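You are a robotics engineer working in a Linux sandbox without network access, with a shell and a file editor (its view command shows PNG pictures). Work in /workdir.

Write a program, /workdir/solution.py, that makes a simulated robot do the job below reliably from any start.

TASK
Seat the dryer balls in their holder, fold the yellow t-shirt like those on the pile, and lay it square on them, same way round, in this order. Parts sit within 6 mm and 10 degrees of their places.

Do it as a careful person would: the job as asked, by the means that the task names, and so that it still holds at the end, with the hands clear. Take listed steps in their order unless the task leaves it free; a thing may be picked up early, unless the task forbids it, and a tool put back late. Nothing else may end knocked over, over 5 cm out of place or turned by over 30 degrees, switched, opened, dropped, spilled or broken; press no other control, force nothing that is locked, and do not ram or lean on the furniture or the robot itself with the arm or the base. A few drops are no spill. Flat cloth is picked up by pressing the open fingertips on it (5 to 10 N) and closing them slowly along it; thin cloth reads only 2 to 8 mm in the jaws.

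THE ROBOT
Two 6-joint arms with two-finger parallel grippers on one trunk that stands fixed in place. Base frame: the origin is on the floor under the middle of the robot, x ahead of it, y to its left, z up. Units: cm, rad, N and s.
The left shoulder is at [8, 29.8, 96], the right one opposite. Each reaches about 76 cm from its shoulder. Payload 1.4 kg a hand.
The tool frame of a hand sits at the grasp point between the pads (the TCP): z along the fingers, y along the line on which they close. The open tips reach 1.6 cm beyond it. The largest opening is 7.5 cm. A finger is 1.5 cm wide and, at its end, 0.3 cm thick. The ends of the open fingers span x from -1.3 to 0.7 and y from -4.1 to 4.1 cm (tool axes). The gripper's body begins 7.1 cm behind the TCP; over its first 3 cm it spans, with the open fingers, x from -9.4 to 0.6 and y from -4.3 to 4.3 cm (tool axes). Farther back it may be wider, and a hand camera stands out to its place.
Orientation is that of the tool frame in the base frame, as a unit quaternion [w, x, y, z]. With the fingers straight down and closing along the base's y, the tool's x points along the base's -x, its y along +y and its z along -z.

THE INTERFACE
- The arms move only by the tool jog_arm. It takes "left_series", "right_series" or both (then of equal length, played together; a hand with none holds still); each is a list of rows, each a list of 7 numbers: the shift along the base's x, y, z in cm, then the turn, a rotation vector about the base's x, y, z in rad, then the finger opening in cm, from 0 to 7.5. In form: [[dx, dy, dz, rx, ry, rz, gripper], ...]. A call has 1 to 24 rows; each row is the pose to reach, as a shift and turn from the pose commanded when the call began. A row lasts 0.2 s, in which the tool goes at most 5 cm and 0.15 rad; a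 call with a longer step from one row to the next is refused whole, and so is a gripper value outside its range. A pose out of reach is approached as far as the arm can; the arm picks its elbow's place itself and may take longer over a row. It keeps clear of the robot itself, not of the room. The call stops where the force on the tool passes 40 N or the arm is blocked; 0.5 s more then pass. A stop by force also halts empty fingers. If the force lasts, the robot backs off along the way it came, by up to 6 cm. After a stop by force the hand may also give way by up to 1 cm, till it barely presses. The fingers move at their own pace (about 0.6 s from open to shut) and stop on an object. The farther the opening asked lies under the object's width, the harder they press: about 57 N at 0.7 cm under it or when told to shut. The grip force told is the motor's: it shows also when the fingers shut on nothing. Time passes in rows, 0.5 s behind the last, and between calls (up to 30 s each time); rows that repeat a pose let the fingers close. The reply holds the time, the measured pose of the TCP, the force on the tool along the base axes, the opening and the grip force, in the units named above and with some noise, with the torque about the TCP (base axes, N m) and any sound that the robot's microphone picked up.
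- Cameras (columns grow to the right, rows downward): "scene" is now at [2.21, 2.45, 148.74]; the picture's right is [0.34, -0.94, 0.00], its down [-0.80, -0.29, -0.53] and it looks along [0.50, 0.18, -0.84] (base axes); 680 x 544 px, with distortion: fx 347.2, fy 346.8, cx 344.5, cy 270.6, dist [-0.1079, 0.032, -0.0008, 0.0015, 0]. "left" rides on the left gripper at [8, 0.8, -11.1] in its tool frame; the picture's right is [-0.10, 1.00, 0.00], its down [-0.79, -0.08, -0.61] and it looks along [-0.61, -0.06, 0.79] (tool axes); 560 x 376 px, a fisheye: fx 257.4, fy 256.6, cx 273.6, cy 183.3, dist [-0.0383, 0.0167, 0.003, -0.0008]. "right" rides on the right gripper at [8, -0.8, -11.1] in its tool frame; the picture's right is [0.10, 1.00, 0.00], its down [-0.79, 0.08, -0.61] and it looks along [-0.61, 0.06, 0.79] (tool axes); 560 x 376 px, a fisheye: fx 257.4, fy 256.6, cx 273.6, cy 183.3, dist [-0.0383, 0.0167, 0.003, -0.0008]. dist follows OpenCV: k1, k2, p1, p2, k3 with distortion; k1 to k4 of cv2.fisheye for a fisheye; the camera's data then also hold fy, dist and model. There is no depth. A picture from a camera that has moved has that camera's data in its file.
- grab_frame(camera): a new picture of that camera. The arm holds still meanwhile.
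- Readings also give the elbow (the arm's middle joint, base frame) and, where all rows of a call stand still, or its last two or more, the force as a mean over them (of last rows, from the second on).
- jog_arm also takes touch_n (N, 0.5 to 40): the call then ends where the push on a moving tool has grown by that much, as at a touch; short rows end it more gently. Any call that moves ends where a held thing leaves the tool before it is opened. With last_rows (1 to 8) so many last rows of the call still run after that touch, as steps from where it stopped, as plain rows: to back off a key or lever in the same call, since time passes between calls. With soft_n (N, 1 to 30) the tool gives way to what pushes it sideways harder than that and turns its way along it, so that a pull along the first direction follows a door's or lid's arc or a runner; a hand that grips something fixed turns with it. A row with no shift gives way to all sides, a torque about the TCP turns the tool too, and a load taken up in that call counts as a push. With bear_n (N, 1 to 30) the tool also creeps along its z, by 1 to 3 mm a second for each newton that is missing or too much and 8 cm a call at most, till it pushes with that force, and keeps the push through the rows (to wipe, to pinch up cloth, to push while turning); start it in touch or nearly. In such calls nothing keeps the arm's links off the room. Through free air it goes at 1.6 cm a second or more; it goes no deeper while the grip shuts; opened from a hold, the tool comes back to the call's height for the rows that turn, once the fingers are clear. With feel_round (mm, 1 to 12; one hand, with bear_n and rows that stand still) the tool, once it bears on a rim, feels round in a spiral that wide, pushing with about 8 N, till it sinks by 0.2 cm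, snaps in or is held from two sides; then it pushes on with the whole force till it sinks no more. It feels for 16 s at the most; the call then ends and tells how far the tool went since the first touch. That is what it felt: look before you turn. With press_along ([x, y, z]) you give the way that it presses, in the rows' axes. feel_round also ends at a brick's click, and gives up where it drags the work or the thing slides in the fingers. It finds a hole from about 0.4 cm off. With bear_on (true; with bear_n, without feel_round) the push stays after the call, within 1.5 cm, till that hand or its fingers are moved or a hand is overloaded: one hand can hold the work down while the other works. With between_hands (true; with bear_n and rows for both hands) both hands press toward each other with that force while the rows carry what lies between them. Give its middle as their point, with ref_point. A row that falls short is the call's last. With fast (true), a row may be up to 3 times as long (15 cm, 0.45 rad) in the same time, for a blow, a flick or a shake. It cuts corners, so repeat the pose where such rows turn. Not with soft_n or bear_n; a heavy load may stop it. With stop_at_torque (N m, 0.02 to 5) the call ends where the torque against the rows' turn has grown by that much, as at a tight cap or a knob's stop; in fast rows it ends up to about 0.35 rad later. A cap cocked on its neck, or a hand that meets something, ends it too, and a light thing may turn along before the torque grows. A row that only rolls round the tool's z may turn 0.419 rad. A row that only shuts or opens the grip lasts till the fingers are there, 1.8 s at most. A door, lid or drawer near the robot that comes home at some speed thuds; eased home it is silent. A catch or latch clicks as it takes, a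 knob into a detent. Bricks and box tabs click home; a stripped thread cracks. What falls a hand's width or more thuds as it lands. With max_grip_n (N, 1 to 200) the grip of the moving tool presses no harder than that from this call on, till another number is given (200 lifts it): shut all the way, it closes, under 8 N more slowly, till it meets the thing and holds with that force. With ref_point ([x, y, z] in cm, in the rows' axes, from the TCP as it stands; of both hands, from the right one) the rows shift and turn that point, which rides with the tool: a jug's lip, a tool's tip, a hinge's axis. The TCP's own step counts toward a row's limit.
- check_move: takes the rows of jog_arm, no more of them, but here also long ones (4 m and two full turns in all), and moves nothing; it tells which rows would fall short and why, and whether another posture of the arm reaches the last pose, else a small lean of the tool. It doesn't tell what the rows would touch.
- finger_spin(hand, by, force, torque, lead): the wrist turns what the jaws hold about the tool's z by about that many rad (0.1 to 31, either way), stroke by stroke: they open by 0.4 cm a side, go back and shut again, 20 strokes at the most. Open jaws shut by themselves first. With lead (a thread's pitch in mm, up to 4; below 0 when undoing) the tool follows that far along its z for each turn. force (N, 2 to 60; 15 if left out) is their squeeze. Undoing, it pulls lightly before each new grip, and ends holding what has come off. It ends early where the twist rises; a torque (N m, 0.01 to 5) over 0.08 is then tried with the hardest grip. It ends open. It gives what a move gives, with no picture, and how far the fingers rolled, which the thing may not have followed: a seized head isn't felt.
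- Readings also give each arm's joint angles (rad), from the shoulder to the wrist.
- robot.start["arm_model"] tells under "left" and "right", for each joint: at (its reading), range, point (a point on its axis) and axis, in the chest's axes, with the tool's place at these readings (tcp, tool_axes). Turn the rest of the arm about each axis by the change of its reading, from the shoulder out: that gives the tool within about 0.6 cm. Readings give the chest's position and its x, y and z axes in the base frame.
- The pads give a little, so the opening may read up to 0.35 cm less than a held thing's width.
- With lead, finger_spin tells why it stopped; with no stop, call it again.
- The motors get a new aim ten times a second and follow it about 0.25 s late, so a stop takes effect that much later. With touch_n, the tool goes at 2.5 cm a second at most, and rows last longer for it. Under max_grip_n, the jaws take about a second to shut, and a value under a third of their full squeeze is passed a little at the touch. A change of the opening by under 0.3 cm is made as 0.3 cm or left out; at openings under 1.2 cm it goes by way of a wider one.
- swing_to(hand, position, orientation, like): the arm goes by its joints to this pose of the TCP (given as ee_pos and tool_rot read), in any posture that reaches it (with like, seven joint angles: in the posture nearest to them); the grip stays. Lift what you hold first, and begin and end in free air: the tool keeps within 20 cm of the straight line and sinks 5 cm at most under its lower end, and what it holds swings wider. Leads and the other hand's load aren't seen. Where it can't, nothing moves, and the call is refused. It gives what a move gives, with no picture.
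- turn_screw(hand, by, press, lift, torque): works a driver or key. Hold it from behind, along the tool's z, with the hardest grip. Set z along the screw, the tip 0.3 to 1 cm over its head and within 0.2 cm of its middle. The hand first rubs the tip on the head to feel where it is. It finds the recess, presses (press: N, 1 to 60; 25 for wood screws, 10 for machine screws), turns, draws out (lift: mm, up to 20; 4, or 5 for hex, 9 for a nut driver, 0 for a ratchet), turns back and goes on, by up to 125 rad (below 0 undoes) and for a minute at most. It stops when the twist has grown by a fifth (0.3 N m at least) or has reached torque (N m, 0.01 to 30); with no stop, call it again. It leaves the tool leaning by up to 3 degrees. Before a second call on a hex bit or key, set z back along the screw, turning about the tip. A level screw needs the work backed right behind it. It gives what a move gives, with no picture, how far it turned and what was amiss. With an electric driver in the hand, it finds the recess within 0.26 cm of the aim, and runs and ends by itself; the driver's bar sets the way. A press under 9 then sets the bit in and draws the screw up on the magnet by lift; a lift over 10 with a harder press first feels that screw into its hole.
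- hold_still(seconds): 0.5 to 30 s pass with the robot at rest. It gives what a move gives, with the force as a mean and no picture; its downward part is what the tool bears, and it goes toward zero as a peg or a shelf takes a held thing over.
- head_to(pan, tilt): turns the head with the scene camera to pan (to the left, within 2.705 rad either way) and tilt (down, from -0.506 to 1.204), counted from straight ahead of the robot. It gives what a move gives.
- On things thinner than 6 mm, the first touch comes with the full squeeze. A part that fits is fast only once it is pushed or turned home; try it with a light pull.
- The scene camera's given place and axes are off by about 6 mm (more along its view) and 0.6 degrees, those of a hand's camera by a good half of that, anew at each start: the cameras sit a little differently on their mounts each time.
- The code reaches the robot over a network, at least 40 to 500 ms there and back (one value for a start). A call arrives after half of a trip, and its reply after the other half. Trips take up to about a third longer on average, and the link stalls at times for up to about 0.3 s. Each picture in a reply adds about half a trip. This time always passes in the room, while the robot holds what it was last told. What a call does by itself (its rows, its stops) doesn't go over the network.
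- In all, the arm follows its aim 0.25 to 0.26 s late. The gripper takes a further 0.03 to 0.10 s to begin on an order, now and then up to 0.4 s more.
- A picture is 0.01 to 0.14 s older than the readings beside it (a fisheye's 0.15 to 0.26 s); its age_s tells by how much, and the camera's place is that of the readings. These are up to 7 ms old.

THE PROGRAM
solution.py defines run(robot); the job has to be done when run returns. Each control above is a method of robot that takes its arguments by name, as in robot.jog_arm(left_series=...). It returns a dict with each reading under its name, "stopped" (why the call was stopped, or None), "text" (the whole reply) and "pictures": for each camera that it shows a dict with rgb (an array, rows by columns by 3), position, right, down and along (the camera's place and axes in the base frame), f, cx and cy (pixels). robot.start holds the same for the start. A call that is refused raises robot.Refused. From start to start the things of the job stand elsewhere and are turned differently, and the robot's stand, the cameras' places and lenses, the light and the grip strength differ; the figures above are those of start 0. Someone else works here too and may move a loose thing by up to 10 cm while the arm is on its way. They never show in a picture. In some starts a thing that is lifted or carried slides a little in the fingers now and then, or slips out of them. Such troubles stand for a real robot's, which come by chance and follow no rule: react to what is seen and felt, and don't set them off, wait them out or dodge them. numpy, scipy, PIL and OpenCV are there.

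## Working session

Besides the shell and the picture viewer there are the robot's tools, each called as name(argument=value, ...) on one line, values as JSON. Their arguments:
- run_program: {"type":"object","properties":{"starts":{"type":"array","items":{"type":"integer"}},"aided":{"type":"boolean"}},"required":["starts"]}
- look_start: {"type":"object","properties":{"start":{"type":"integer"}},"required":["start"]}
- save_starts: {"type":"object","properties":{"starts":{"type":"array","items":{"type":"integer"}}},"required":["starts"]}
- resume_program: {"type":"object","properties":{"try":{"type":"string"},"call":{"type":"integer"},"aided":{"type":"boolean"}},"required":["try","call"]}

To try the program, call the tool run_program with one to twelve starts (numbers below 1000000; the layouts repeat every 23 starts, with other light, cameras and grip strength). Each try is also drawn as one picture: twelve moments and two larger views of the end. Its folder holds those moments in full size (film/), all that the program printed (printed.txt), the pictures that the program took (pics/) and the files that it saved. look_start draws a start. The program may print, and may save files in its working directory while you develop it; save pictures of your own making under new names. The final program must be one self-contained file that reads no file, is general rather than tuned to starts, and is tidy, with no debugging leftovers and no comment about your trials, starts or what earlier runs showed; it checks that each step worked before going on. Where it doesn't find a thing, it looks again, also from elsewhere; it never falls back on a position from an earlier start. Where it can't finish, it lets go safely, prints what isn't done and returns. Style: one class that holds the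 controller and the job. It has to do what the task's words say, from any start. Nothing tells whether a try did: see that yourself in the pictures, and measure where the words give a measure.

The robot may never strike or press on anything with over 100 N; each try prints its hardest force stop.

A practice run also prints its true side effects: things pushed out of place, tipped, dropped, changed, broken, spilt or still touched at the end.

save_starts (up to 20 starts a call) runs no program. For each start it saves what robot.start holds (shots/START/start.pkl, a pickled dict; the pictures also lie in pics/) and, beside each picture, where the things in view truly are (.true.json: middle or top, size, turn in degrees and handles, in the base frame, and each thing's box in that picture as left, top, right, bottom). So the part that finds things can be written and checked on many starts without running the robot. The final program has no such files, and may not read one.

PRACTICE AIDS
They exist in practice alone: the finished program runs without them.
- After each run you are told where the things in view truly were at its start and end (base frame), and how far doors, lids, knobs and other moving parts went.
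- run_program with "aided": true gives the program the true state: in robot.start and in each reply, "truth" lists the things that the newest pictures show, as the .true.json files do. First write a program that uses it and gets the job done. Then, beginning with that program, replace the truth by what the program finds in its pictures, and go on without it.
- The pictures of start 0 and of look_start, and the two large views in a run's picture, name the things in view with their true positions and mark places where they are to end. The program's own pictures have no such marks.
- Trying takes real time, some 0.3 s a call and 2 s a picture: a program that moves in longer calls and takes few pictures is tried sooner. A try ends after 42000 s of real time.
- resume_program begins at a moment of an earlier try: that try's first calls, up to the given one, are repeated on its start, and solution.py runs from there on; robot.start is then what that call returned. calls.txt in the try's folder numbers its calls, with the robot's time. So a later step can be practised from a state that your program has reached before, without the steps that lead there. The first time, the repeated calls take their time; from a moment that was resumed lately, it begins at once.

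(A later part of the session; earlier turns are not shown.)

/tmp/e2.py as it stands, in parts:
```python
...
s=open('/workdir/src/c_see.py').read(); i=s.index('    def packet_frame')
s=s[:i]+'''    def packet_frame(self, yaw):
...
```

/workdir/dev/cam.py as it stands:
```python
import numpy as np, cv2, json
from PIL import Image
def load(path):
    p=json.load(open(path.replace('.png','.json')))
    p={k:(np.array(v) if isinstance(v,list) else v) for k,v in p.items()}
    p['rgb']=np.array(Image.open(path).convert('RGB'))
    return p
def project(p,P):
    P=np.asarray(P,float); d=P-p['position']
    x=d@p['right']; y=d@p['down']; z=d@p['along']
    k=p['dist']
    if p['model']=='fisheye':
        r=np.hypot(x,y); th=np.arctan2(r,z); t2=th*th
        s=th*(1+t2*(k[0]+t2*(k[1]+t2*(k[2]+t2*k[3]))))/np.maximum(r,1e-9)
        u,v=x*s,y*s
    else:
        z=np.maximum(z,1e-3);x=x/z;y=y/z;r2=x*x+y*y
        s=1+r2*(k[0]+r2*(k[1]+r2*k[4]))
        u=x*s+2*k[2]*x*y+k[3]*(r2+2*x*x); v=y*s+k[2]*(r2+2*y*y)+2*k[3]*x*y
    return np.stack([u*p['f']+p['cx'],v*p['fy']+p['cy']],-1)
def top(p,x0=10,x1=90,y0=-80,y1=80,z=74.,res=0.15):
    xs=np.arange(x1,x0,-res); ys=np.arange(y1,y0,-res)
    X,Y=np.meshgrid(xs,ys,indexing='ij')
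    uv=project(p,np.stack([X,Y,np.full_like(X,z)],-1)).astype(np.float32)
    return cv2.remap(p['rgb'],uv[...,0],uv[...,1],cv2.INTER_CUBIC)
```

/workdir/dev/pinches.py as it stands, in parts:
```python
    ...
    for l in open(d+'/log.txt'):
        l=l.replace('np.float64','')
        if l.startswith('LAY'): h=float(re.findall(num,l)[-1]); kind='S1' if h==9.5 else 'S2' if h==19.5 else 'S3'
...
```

View /tmp/a.png

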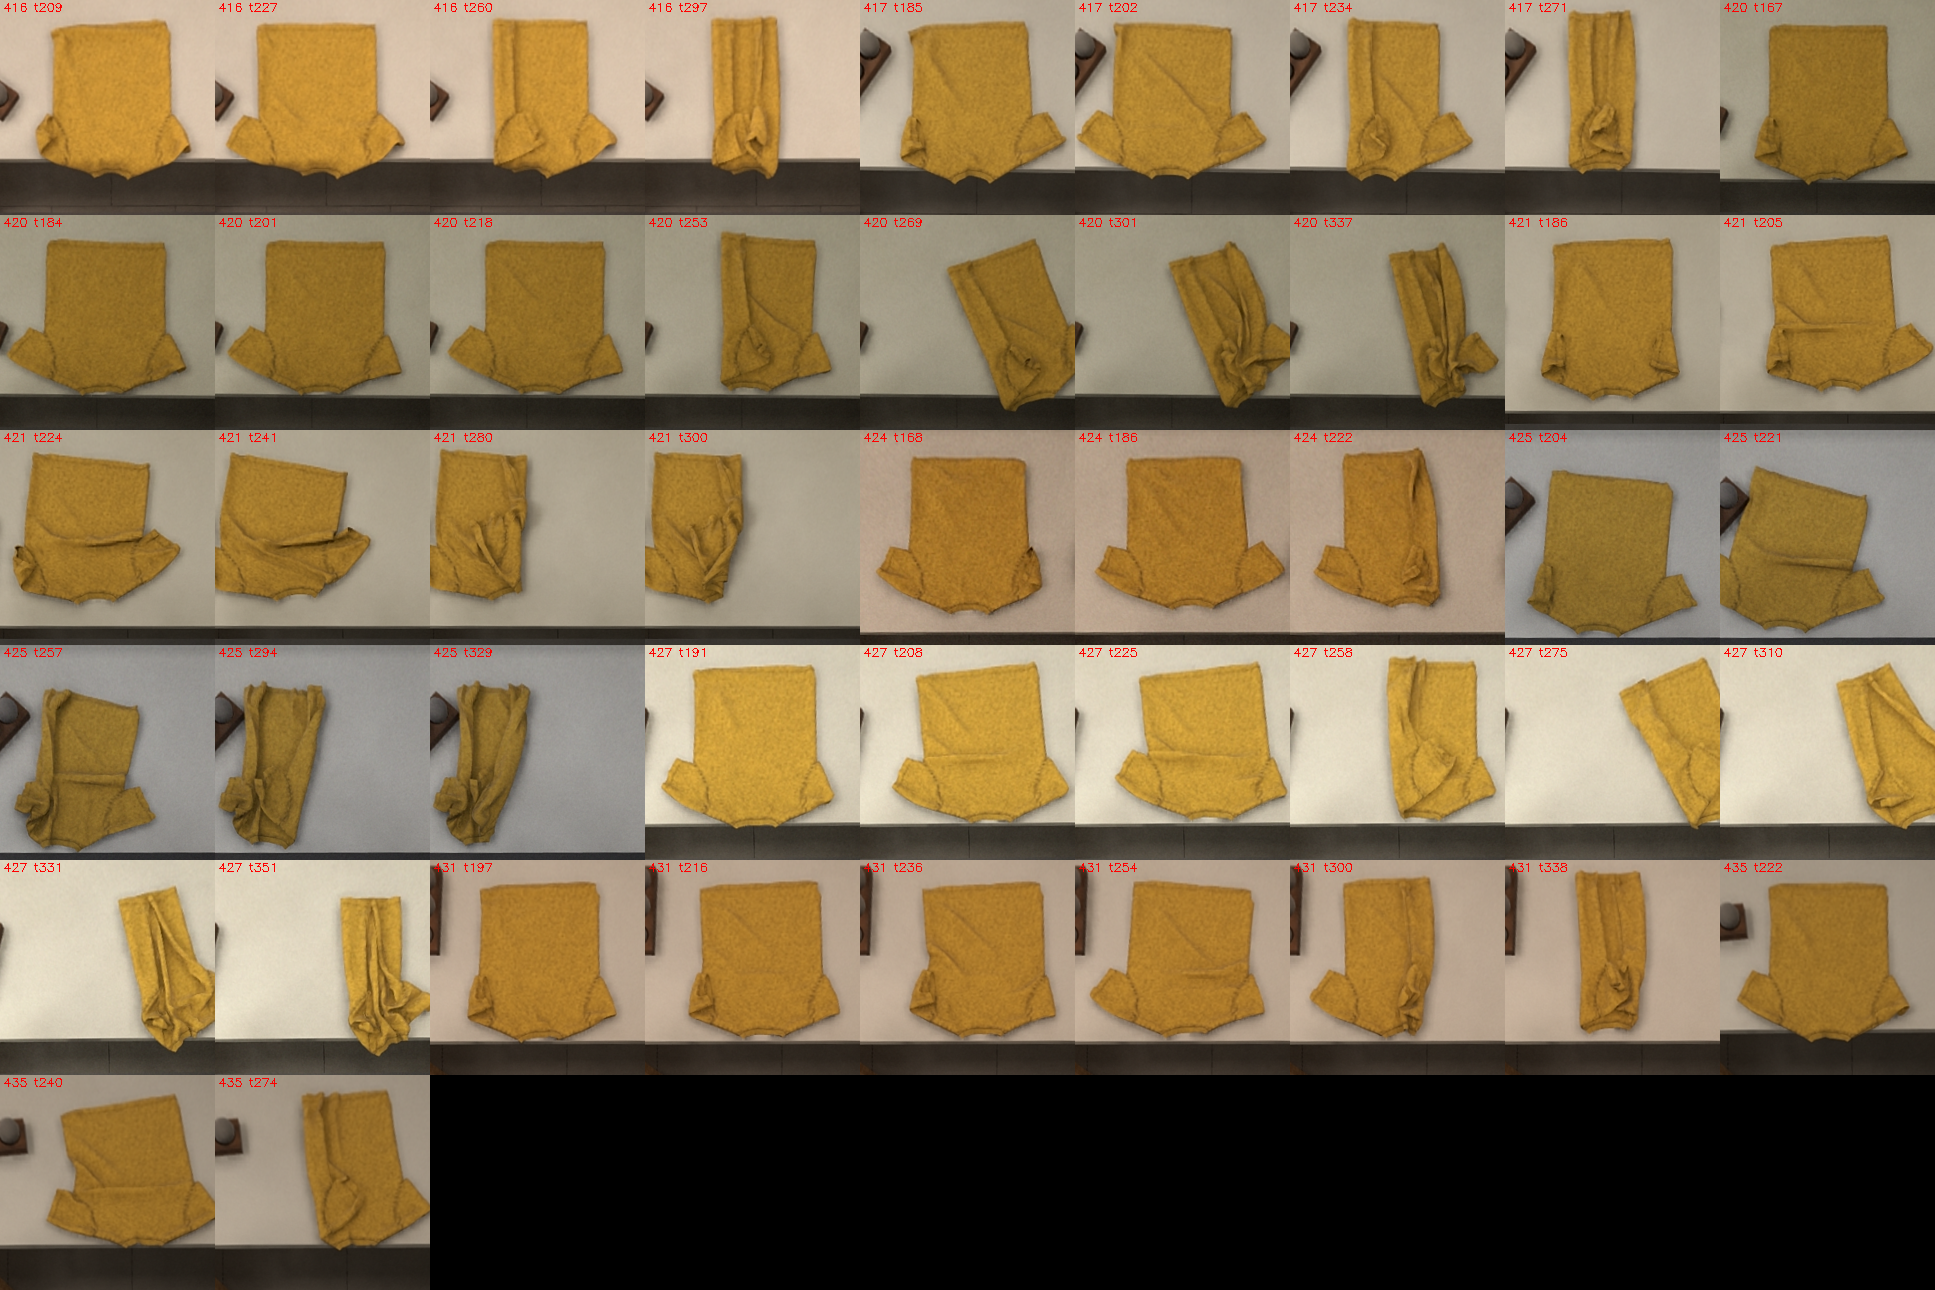

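```bash
cd /workdir; for d in runs/045_*; do grep -A4 -E '^STROKE' $d/log.txt | grep -E 'STROKE|stance|touched|stroked' | sed 's/np.float64//g; s/array//g; s/[()]//g; s/  */ /g; s/extent//; s/ cost.*//' | tr '\n' ' ' | sed "s/STROKE/\n${d:14}/g"; done | cut -c1-330; FLOW=1 S=215 C=9 D=64 python3 dev/seq.py HEAP 'STROKE|SIDE' 045_start415 045_start416 045_start435 045_start425
```

```text
416 left 0.1  18.64 to 22  stance [-73, 20, 20, 77, 28, 28] gap 5.2  touched [[37.2, -4.5, 74.8], [-1.2, 1.3, 5.2], [ 38.4, -16.6, 74.2], [-1.3, -1.9, 10.7]]  stroked [[36.8, 10.8, 74.7], [0.4, -1.2, 0.0], [ 39.1, -15.9, 74.2], [-2.2, -1.6, 7.7]] 
417 left 0.6  17.3 to 22  stance [-73, 20, 20, 77, 28, 28] gap 5.21  touched [[39.2, 2.6, 74.7], [-0.5, 0.2, 6.5], [41.2, -9.8, 74.8], [-1.8, -1.6, 7.6]]  stroked [[40.1, 16.9, 74.7], [1.3, -3.2, 3.4], [42.2, -7.6, 74.9], [-2.0, 1.5, 6.1]] 
420 left 0.1  17.29 to 22  stance [-75, 20, 20, 75, 20, 20] gap 3.75  touched [[37.2, 1.7, 74.7], [-1.3, 1.0, 6.8], [ 37.9, -11.9, 74.5], [-0.9, -1.3, 7.1]]  stroked [[37.6, 17.3, 74.6], [1.2, -1.6, -0.5], [ 38.1, -11.5, 74.5], [-1.5, -1.7, 8.4]] 
420 right 0.1  19.3 to 22  stance [74, 20, 20, -76, 20, 20] gap 3.74  touched [[ 37.9, -10.2, 74.5], [-1.0, -0.8, 6.0], [37.2, 3.5, 74.6], [-1.7, 2.0, 9.1]]  stroked [[ 38. , -25.4, 74.6], [1.2, 0.9, -0.1], [37.8, 2.5, 74.7], [-1.8, 2.0, 6.5]] 
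420 right 0.6  18.14 to 22  stance [74, 20, 20, -76, 20, 20] gap 3.74  touched [[ 37.8, -11.4, 74.5], [-2.4, -2.2, 7.2], [37.2, 2.4, 74.6], [-0.6, 2.1, 7.7]]  stroked [[ 38.2, -25.5, 74.7], [0.6, 3.4, 4.1], [38.2, 0.7, 74.8], [-0.9, -1.4, 5.3]] 
420 right 0.1  19.12 to 22  stance [71, 20, 20, -79, 20, 20] gap 3.7  touched [[ 38.4, -10.8, 74.5], [-0.6, -0.4, 7.5], [38.5, 2.8, 74.5], [-1.0, 0.9, 6.2]]  stroked [[ 37.6, -26.2, 74.5], [0.6, 1.2, 1.6], [38.4, 2.8, 74.4], [-2.5, 2.7, 9.3]] 
421 right 0.6  15.44 to 22  stance [75, 20, 20, -75, 28, 28] gap 4.82  touched [[36.9, -5.5, 74.3], [-2.5, -2.5, 6.7], [37.1, 6.4, 74.8], [-3.3, 0.3, 7.2]]  stroked [[ 38.4, -19.4, 74.3], [1.4, 2.9, 3.1], [38.3, 4.9, 74.9], [-1.3, -1.0, 4.2]] 
421 left 0.6  17.55 to 22  stance [-72, 20, 20, 78, 28, 28] gap 4.81  touched [[36.9, 3.3, 74.7], [-2.0, 1.6, 5.7], [37.8, -8.9, 74.3], [-1.3, -1.3, 4.9]]  stroked [[36.9, 17.2, 74.7], [1.1, -3.2, 0.1], [38.9, -7.6, 74.3], [-0.3, 0.8, 3.8]] 
421 left 0.1  16.41 to 18  stance [-80, 20, 20, 70, 28, 28] gap 4.75  touched [[36.6, 12.5, 74.6], [-2.0, 1.3, 8.5], [35.8, 0.5, 74.3], [-0.6, -1.6, 3.6]]  stroked [[37.7, 22.9, 74.7], [-0.2, -3.4, 1.9], [36.9, 2. , 74.3], [0.2, 0.5, 2.7]] 
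424 right 0.1  17.23 to 21  stance [76, 20, 20, -74, 28, 28] gap 5.64  touched [[37.2, 4.2, 74.4], [-1.4, -2.2, 5.3], [37.6, 17.1, 74.5], [-2.0, 1.2, 8.0]]  stroked [[37.9, -9.8, 74.4], [1.9, 2.0, 0.0], [38.2, 16.4, 74.6], [-2.2, 2.3, 7.9]] 
425 left 0.6  16.47 to 22  stance [-79, 20, 20, 71, 28, 28] gap 4.68  touched [[31.1, 5.9, 74.6], [-1.3, 3.3, 9.5], [30.8, -5.7, 74.8], [-2.5, -2.1, 8.3]]  stroked [[33.6, 19.7, 74.7], [0.4, -3.0, 4.0], [31.8, -4.1, 74.9], [-0.4, 0.3, 4.0]] 
427 right 0.6  18.49 to 22  stance [76, 20, 20, -74, 28, 28] gap 4.91  touched [[37.4, -8.7, 74.4], [-1.2, -1.5, 5.9], [37.7, 3.2, 75.1], [-1.5, 1.7, 7.8]]  stroked [[ 38.8, -22.5, 74.5], [0.7, 4.7, 4.4], [38.6, 1.3, 75.2], [-1.0, -0.3, 4.3]] 
427 right 0.1  18.88 to 22  stance [81, 20, 20, -69, 28, 28] gap 4.91  touched [[ 37.7, -12.8, 74.4], [-2.0, -1.9, 7.8], [37.1, -0.9, 75.2], [-1.8, 2.4, 8.8]]  stroked [[ 39.4, -27.4, 74.7], [-0.7, 2.6, 2.8], [38.1, -2.4, 75.3], [-0.6, 0.1, 4.8]] 
427 right 0.6  18.94 to 22  stance [74, 20, 20, -76, 28, 28] gap 4.91  touched [[ 38.9, -12.4, 74.4], [0.4, -1.1, 5.1], [39.2, 0.2, 74.9], [-2.4, 2.5, 10.0]]  stroked [[ 39.2, -27.7, 74.4], [0.8, 2.3, 2.4], [39.2, 0.2, 74.8], [-3.3, 3.4, 12.7]] 
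427 right 0.1  17.89 to 10  stance [7, 36, 36, -75, 50, 50] gap 4.51  stance [-61, 36, 36] gap 99 
431 right 0.6  17.68 to 22  stance [76, 20, 20, -74, 28, 28] gap 4.59  touched [[38. , -6.5, 74.5], [-3.0, -1.8, 7.3], [37.8, 5.7, 75. ], [-3.3, 3.7, 11.6]]  stroked [[ 39.5, -20.5, 74.6], [1.7, 2.5, 4.2], [39.1, 4. , 75.2], [-1.2, -0.3, 6.0]] 
431 right 0.1  17.73 to 22  stance [78, 20, 20, -72, 28, 28] gap 4.59  touched [[38.4, -8.5, 74.5], [-2.2, -2.6, 7.4], [37.5, 3.8, 75.1], [-2.6, 3.3, 9.5]]  stroked [[ 39.8, -23.8, 74.5], [1.3, -0.4, 0.8], [38.6, 2.3, 75.3], [-0.2, 1.1, 5.6]] 
431 left 0.6  18.84 to 22  stance [-72, 20, 20, 78, 28, 28] gap 4.59  touched [[37.3, 0.4, 74.8], [-2.1, 1.9, 7.3], [ 38.2, -11.8, 74.5], [-1.3, -1.1, 5.5]]  stroked [[37.9, 14.7, 74.9], [0.4, -3.1, 2.5], [ 39.1, -10.7, 74.6], [-0.4, 1.8, 4.4]] 
435 right 0.6  19.14 to 22  stance [75, 20, 20, -75, 28, 28] gap 5.42  touched [[ 40.4, -10.5, 74.4], [-1.0, -1.1, 4.9], [41.1, 2. , 75.1], [-2.3, 1.1, 6.2]]  stroked [[ 41.6, -24.5, 74.5], [2.0, 4.1, 1.4], [42.1, 0.4, 75.2], [-1.7, -1.1, 3.6]] 
```

View /tmp/a.png

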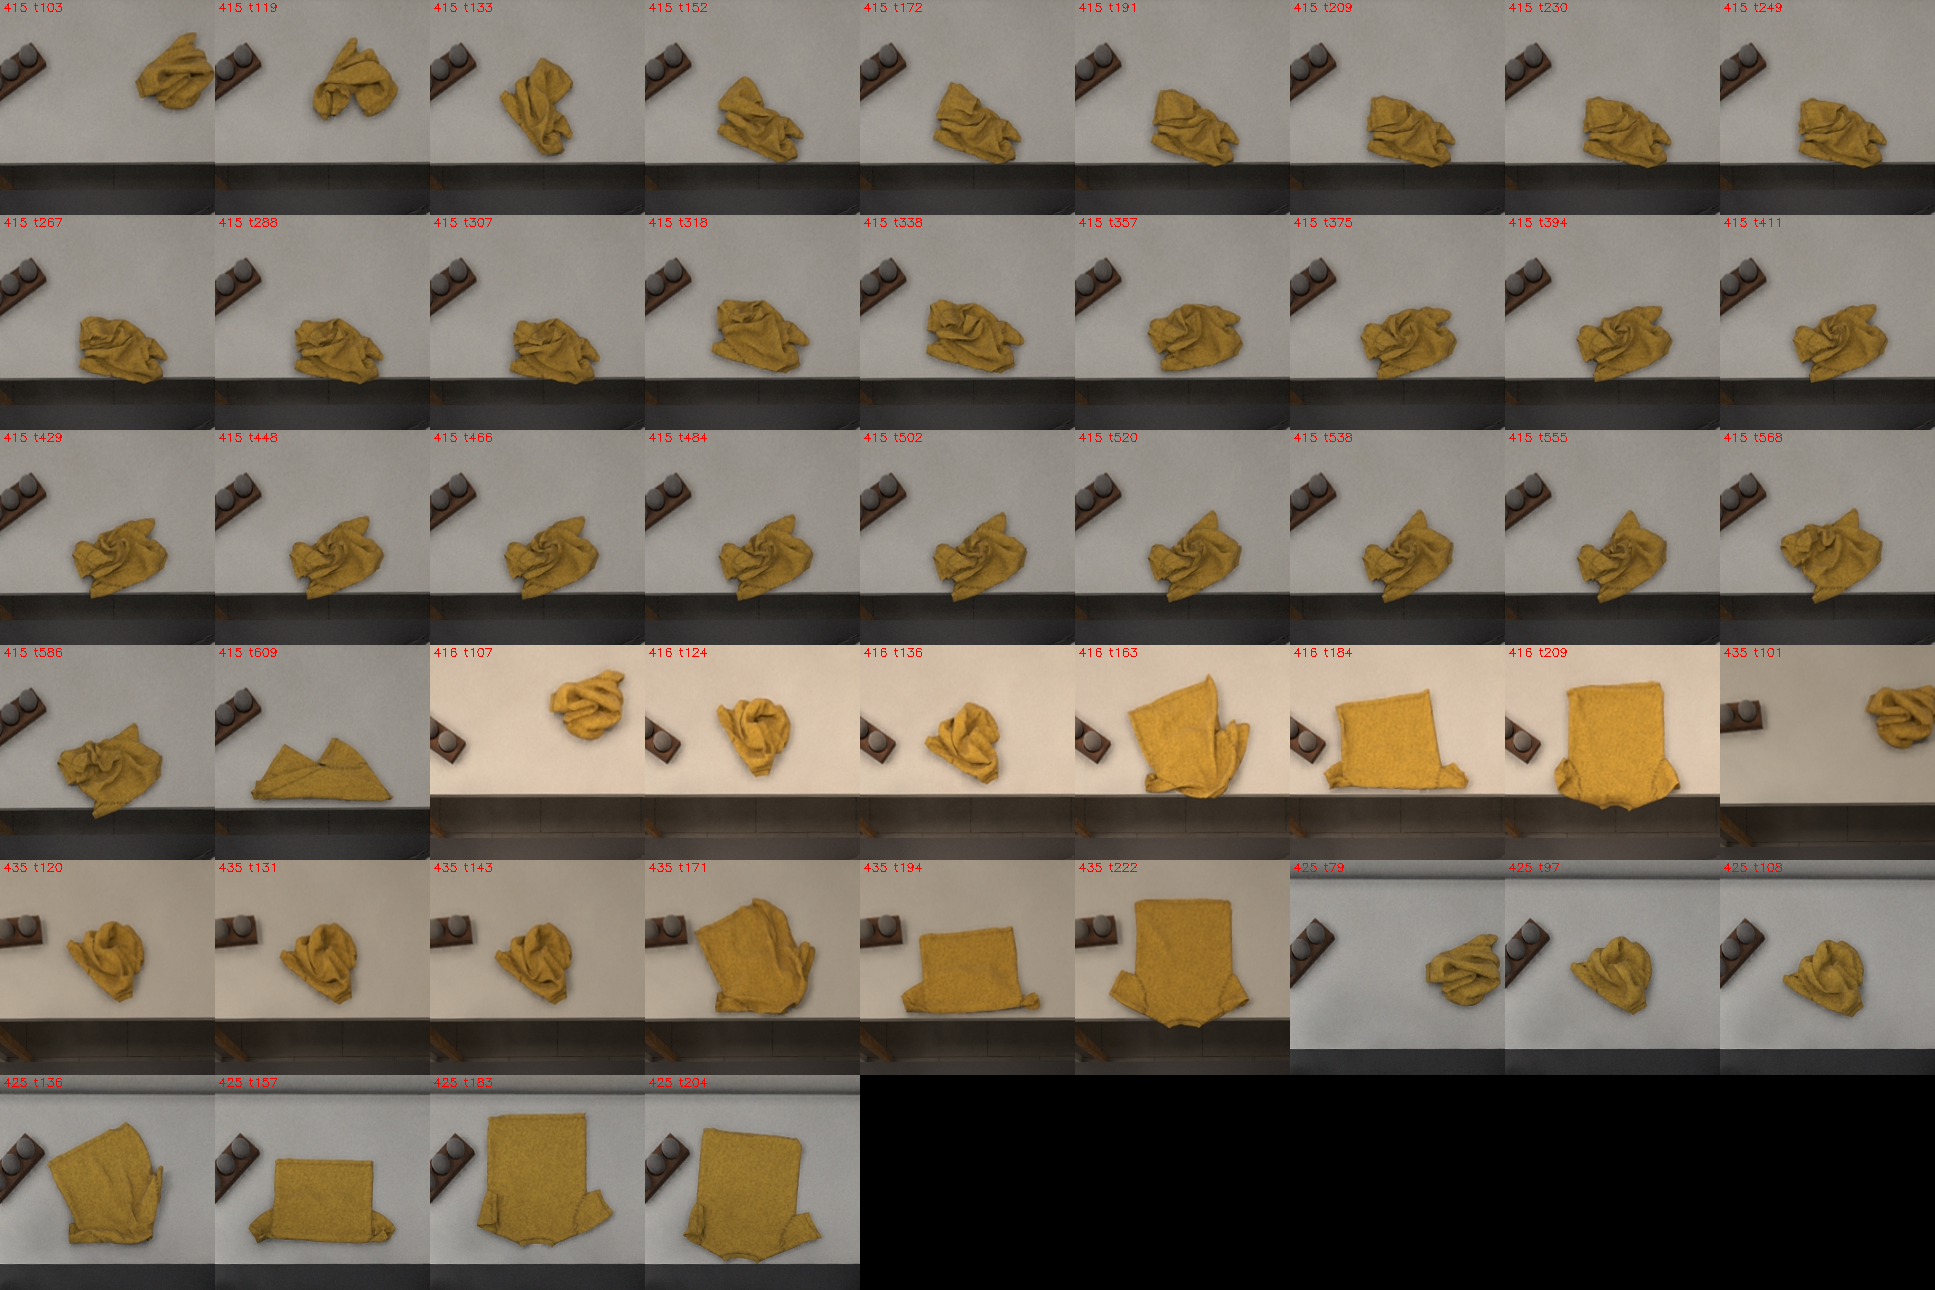

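```bash
cd /workdir; for r in 041 042 043 044 045; do for d in runs/${r}_*; do echo $r ${d:14} L$((${d:14}%23)) $(grep -E '^HEAP|^LAY' $d/log.txt | head -5 | awk '/^HEAP/{gsub(/[\[\]]/,""); printf "(%s,%s)%d ",$2,$3,$5} /^LAY/{exit}') lays $(grep -c ^LAY $d/log.txt); done; done | awk '{printf "%-75s", $0; if (NR%2==0) print ""}'; python3 - <<'EOF'
import sys,glob,re,os
sys.path.insert(0,'/workdir/dev')
from cam import *
ims=[]
for r in ['045_start415','045_start416','045_start435','045_start425']:
    d='/workdir/runs/'+r; log=open(d+'/log.txt').read()
    ts=[float(l.split()[1]) for l in open(d+'/calls.txt') if 'grab_frame' in l]
    ps=sorted(p for p in glob.glob(d+'/pics/*.png') if not os.path.basename(p).startswith('000')); ts=ts[len(ts)-len(ps):]
    H=re.findall(r'LOOK (\S+) .*\nHEAP \[ *(\S+) +(\S+?) *\]',log)[:3]
    for t,x,y in H[:3 if r[-3:]=='415' else 2]:
        p=min(zip(ts,ps),key=lambda s:abs(s[0]-float(t)))[1]; x=float(x);y=float(y)
        ims.append(top(load(p),x0=x-17,x1=x+17,y0=y-17,y1=y+17,res=34/340,z=75)[:340,:340])
ims+=[ims[0]*0]
Image.fromarray(np.vstack([np.hstack(ims[:5]),np.hstack(ims[5:10])])).save('/tmp/a.png')
EOF
```

```text
041 299 L0 (53.5,-0.5)145 (47.2,4.4)29 (46.6,5.8)9 lays 3                  041 300 L1 (52.,-30.1)126 (49.2,-13.6)58 (42.8,-11.4)29 lays 3             
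041 302 L3 (54.7,-17.9)155 (50.8,-1.6)19 lays 3                            041 303 L4 (43.2,-9.7)143 (39.7,-14.)18 lays 3                             
041 304 L5 (56.8,-20.1)133 (50.2,-1.7)35 (48.5,-2.2)32 lays 3              041 306 L7 (46.8,-18.7)142 (42.1,0.6)30 (40.1,0.6)8 lays 3                 
041 310 L11 (41.3,-21.8)142 (42.2,-3.6)32 (40.7,-2.7)22 lays 5             041 312 L13 (52.6,-10.3)144 (41.1,-2.)22 lays 3                            
041 314 L15 (56.9,-10.6)122 (49.5,-2.6)32 (47.8,-1.9)20 lays 3             041 316 L17 (51.4,-12.9)144 (42.8,0.2)19 lays 3                            
041 318 L19 (54.1,-5.7)144 (48.3,-0.)23 lays 3                             041 319 L20 (46.3,-11.3)148 (40.3,0.1)18 lays 3                            
042 324 L2 (58.,-23.5)147 (49.2,-10.4)47 (48.3,-9.)30 lays 3               042 325 L3 (53.4,-17.7)157 (49.4,-2.7)26 (48.,-2.5)20 lays 3               
042 328 L6 (48.9,-6.9)130 (40.4,-4.1)5 lays 3                              042 330 L8 (52.5,-34.4)149 (46.8,-18.9)51 (41.9,-17.8)23 lays 5            
042 331 L9 (60.8,-11.4)152 (53.5,-7.9)45 (53.4,-7.5)44 lays 3              042 332 L10 (45.9,14.1)127 (43.4,13.4)57 (41.4,12.5)30 lays 3              
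042 334 L12 (47.5,-8.)139 (41.7,-13.4)17 lays 5                            042 336 L14 (54.2,3.4)126 (51.6,3.)40 (48.8,2.8)19 lays 3                  
042 338 L16 (44.4,-7.4)147 (45.8,-2.2)20 lays 3                            042 340 L18 (48.6,-4.9)141 (39.8,-6.2)7 lays 3                             
042 343 L21 (58.5,-26.2)161 (49.6,-3.1)30 (48.4,-2.6)19 lays 3             042 344 L22 (56.6,-10.9)139 (48.4,-3.)17 lays 3                            
043 346 L1 (52.4,-30.3)125 (47.2,-9.9)47 (42.4,-10.5)22 lays 3             043 347 L2 (59.4,-23.7)148 (51.6,-10.4)53 (47.9,-9.1)23 lays 3             
043 348 L3 (53.5,-17.)156 (47.5,-2.5)12 lays 3                             043 351 L6 (49.5,-6.6)130 (43.2,-4.)24 lays 3                              
043 352 L7 (46.1,-18.8)142 (41.4,0.9)23 lays 3                             043 355 L10 (44.3,15.1)127 (43.8,11.8)56 (42.1,11.5)44 lays 3              
043 356 L11 (40.4,-21.4)143 (42.3,-4.5)31 (40.9,-3.4)21 lays 3             043 358 L13 (54.7,-10.6)142 (43.9,-1.9)24 lays 3                           
043 359 L14 (53.9,3.4)127 (50.6,3.8)43 (48.,3.1)14 lays 3                  043 362 L17 (52.1,-13.5)144 (42.7,0.4)15 lays 3                            
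043 363 L18 (50.1,-5.1)141 (41.4,-3.6)10 lays 3                            043 366 L21 (57.4,-26.6)161 (48.5,-3.9)29 (47.4,-3.3)21 lays 3             
044 370 L2 (57.8,-23.7)148 (48.2,-8.9)43 (48.1,-8.2)34 lays 4              044 373 L5 (56.9,-20.)131 (49.6,-1.9)34 (49.2,-2.1)36 lays 3               
044 376 L8 (49.9,-32.1)148 (43.8,-17.1)37 (41.9,-18.1)26 lays 4            044 377 L9 (61.6,-11.)151 (55.,-6.9)54 (54.6,-6.7)55 lays 3                
044 380 L12 (48.8,-9.2)139 (42.3,-15.7)22 lays 5                           044 383 L15 (57.3,-12.)122 (50.7,-3.1)33 (47.6,-3.)21 lays 3               
044 384 L16 (44.4,-6.6)147 (45.3,-3.3)18 lays 3                            044 387 L19 (54.5,-6.5)143 (48.8,0.5)21 lays 11                            
044 388 L20 (45.1,-12.1)147 (40.5,-0.8)20 lays 3                           044 390 L22 (56.8,-13.)138 (49.2,-5.9)28 (48.6,-5.9)28 lays 3              
044 391 L0 (55.,0.7)146 (51.1,6.3)60 (47.7,7.4)32 lays 3                   044 395 L4 (44.4,-9.1)139 (38.9,-13.4)15 lays 3                            
045 415 L1 (53.4,-30.3)125 (50.8,-19.4)104 (44.1,-10.8)243 lays 11         045 416 L2 (58.9,-23.3)148 (50.8,-9.1)49 (47.7,-8.3)24 lays 3              
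045 417 L3 (52.7,-18.)158 (48.7,-2.3)20 lays 3                             045 420 L6 (49.6,-5.5)132 (42.4,-3.6)11 lays 3                             
045 421 L7 (46.2,-20.7)143 (41.5,-0.4)24 lays 3                            045 424 L10 (44.1,14.2)128 (40.1,13.4)51 (40.5,11.6)12 lays 3              
045 425 L11 (42.8,-22.3)141 (42.,-3.5)26 (40.8,-2.8)20 lays 4              045 427 L13 (55.2,-9.8)142 (43.8,-0.9)33 (43.6,-0.9)33 lays 3              
045 428 L14 (55.8,3.8)125 (52.2,3.3)38 (49.9,2.8)17 lays 3                 045 431 L17 (51.8,-12.8)145 (41.2,2.4)6 lays 3                             
045 432 L18 (48.5,-4.2)142 (39.1,-6.4)2 lays 3                             045 435 L21 (58.,-24.8)161 (49.6,-2.8)37 (48.7,-2.5)28 lays 3              
```

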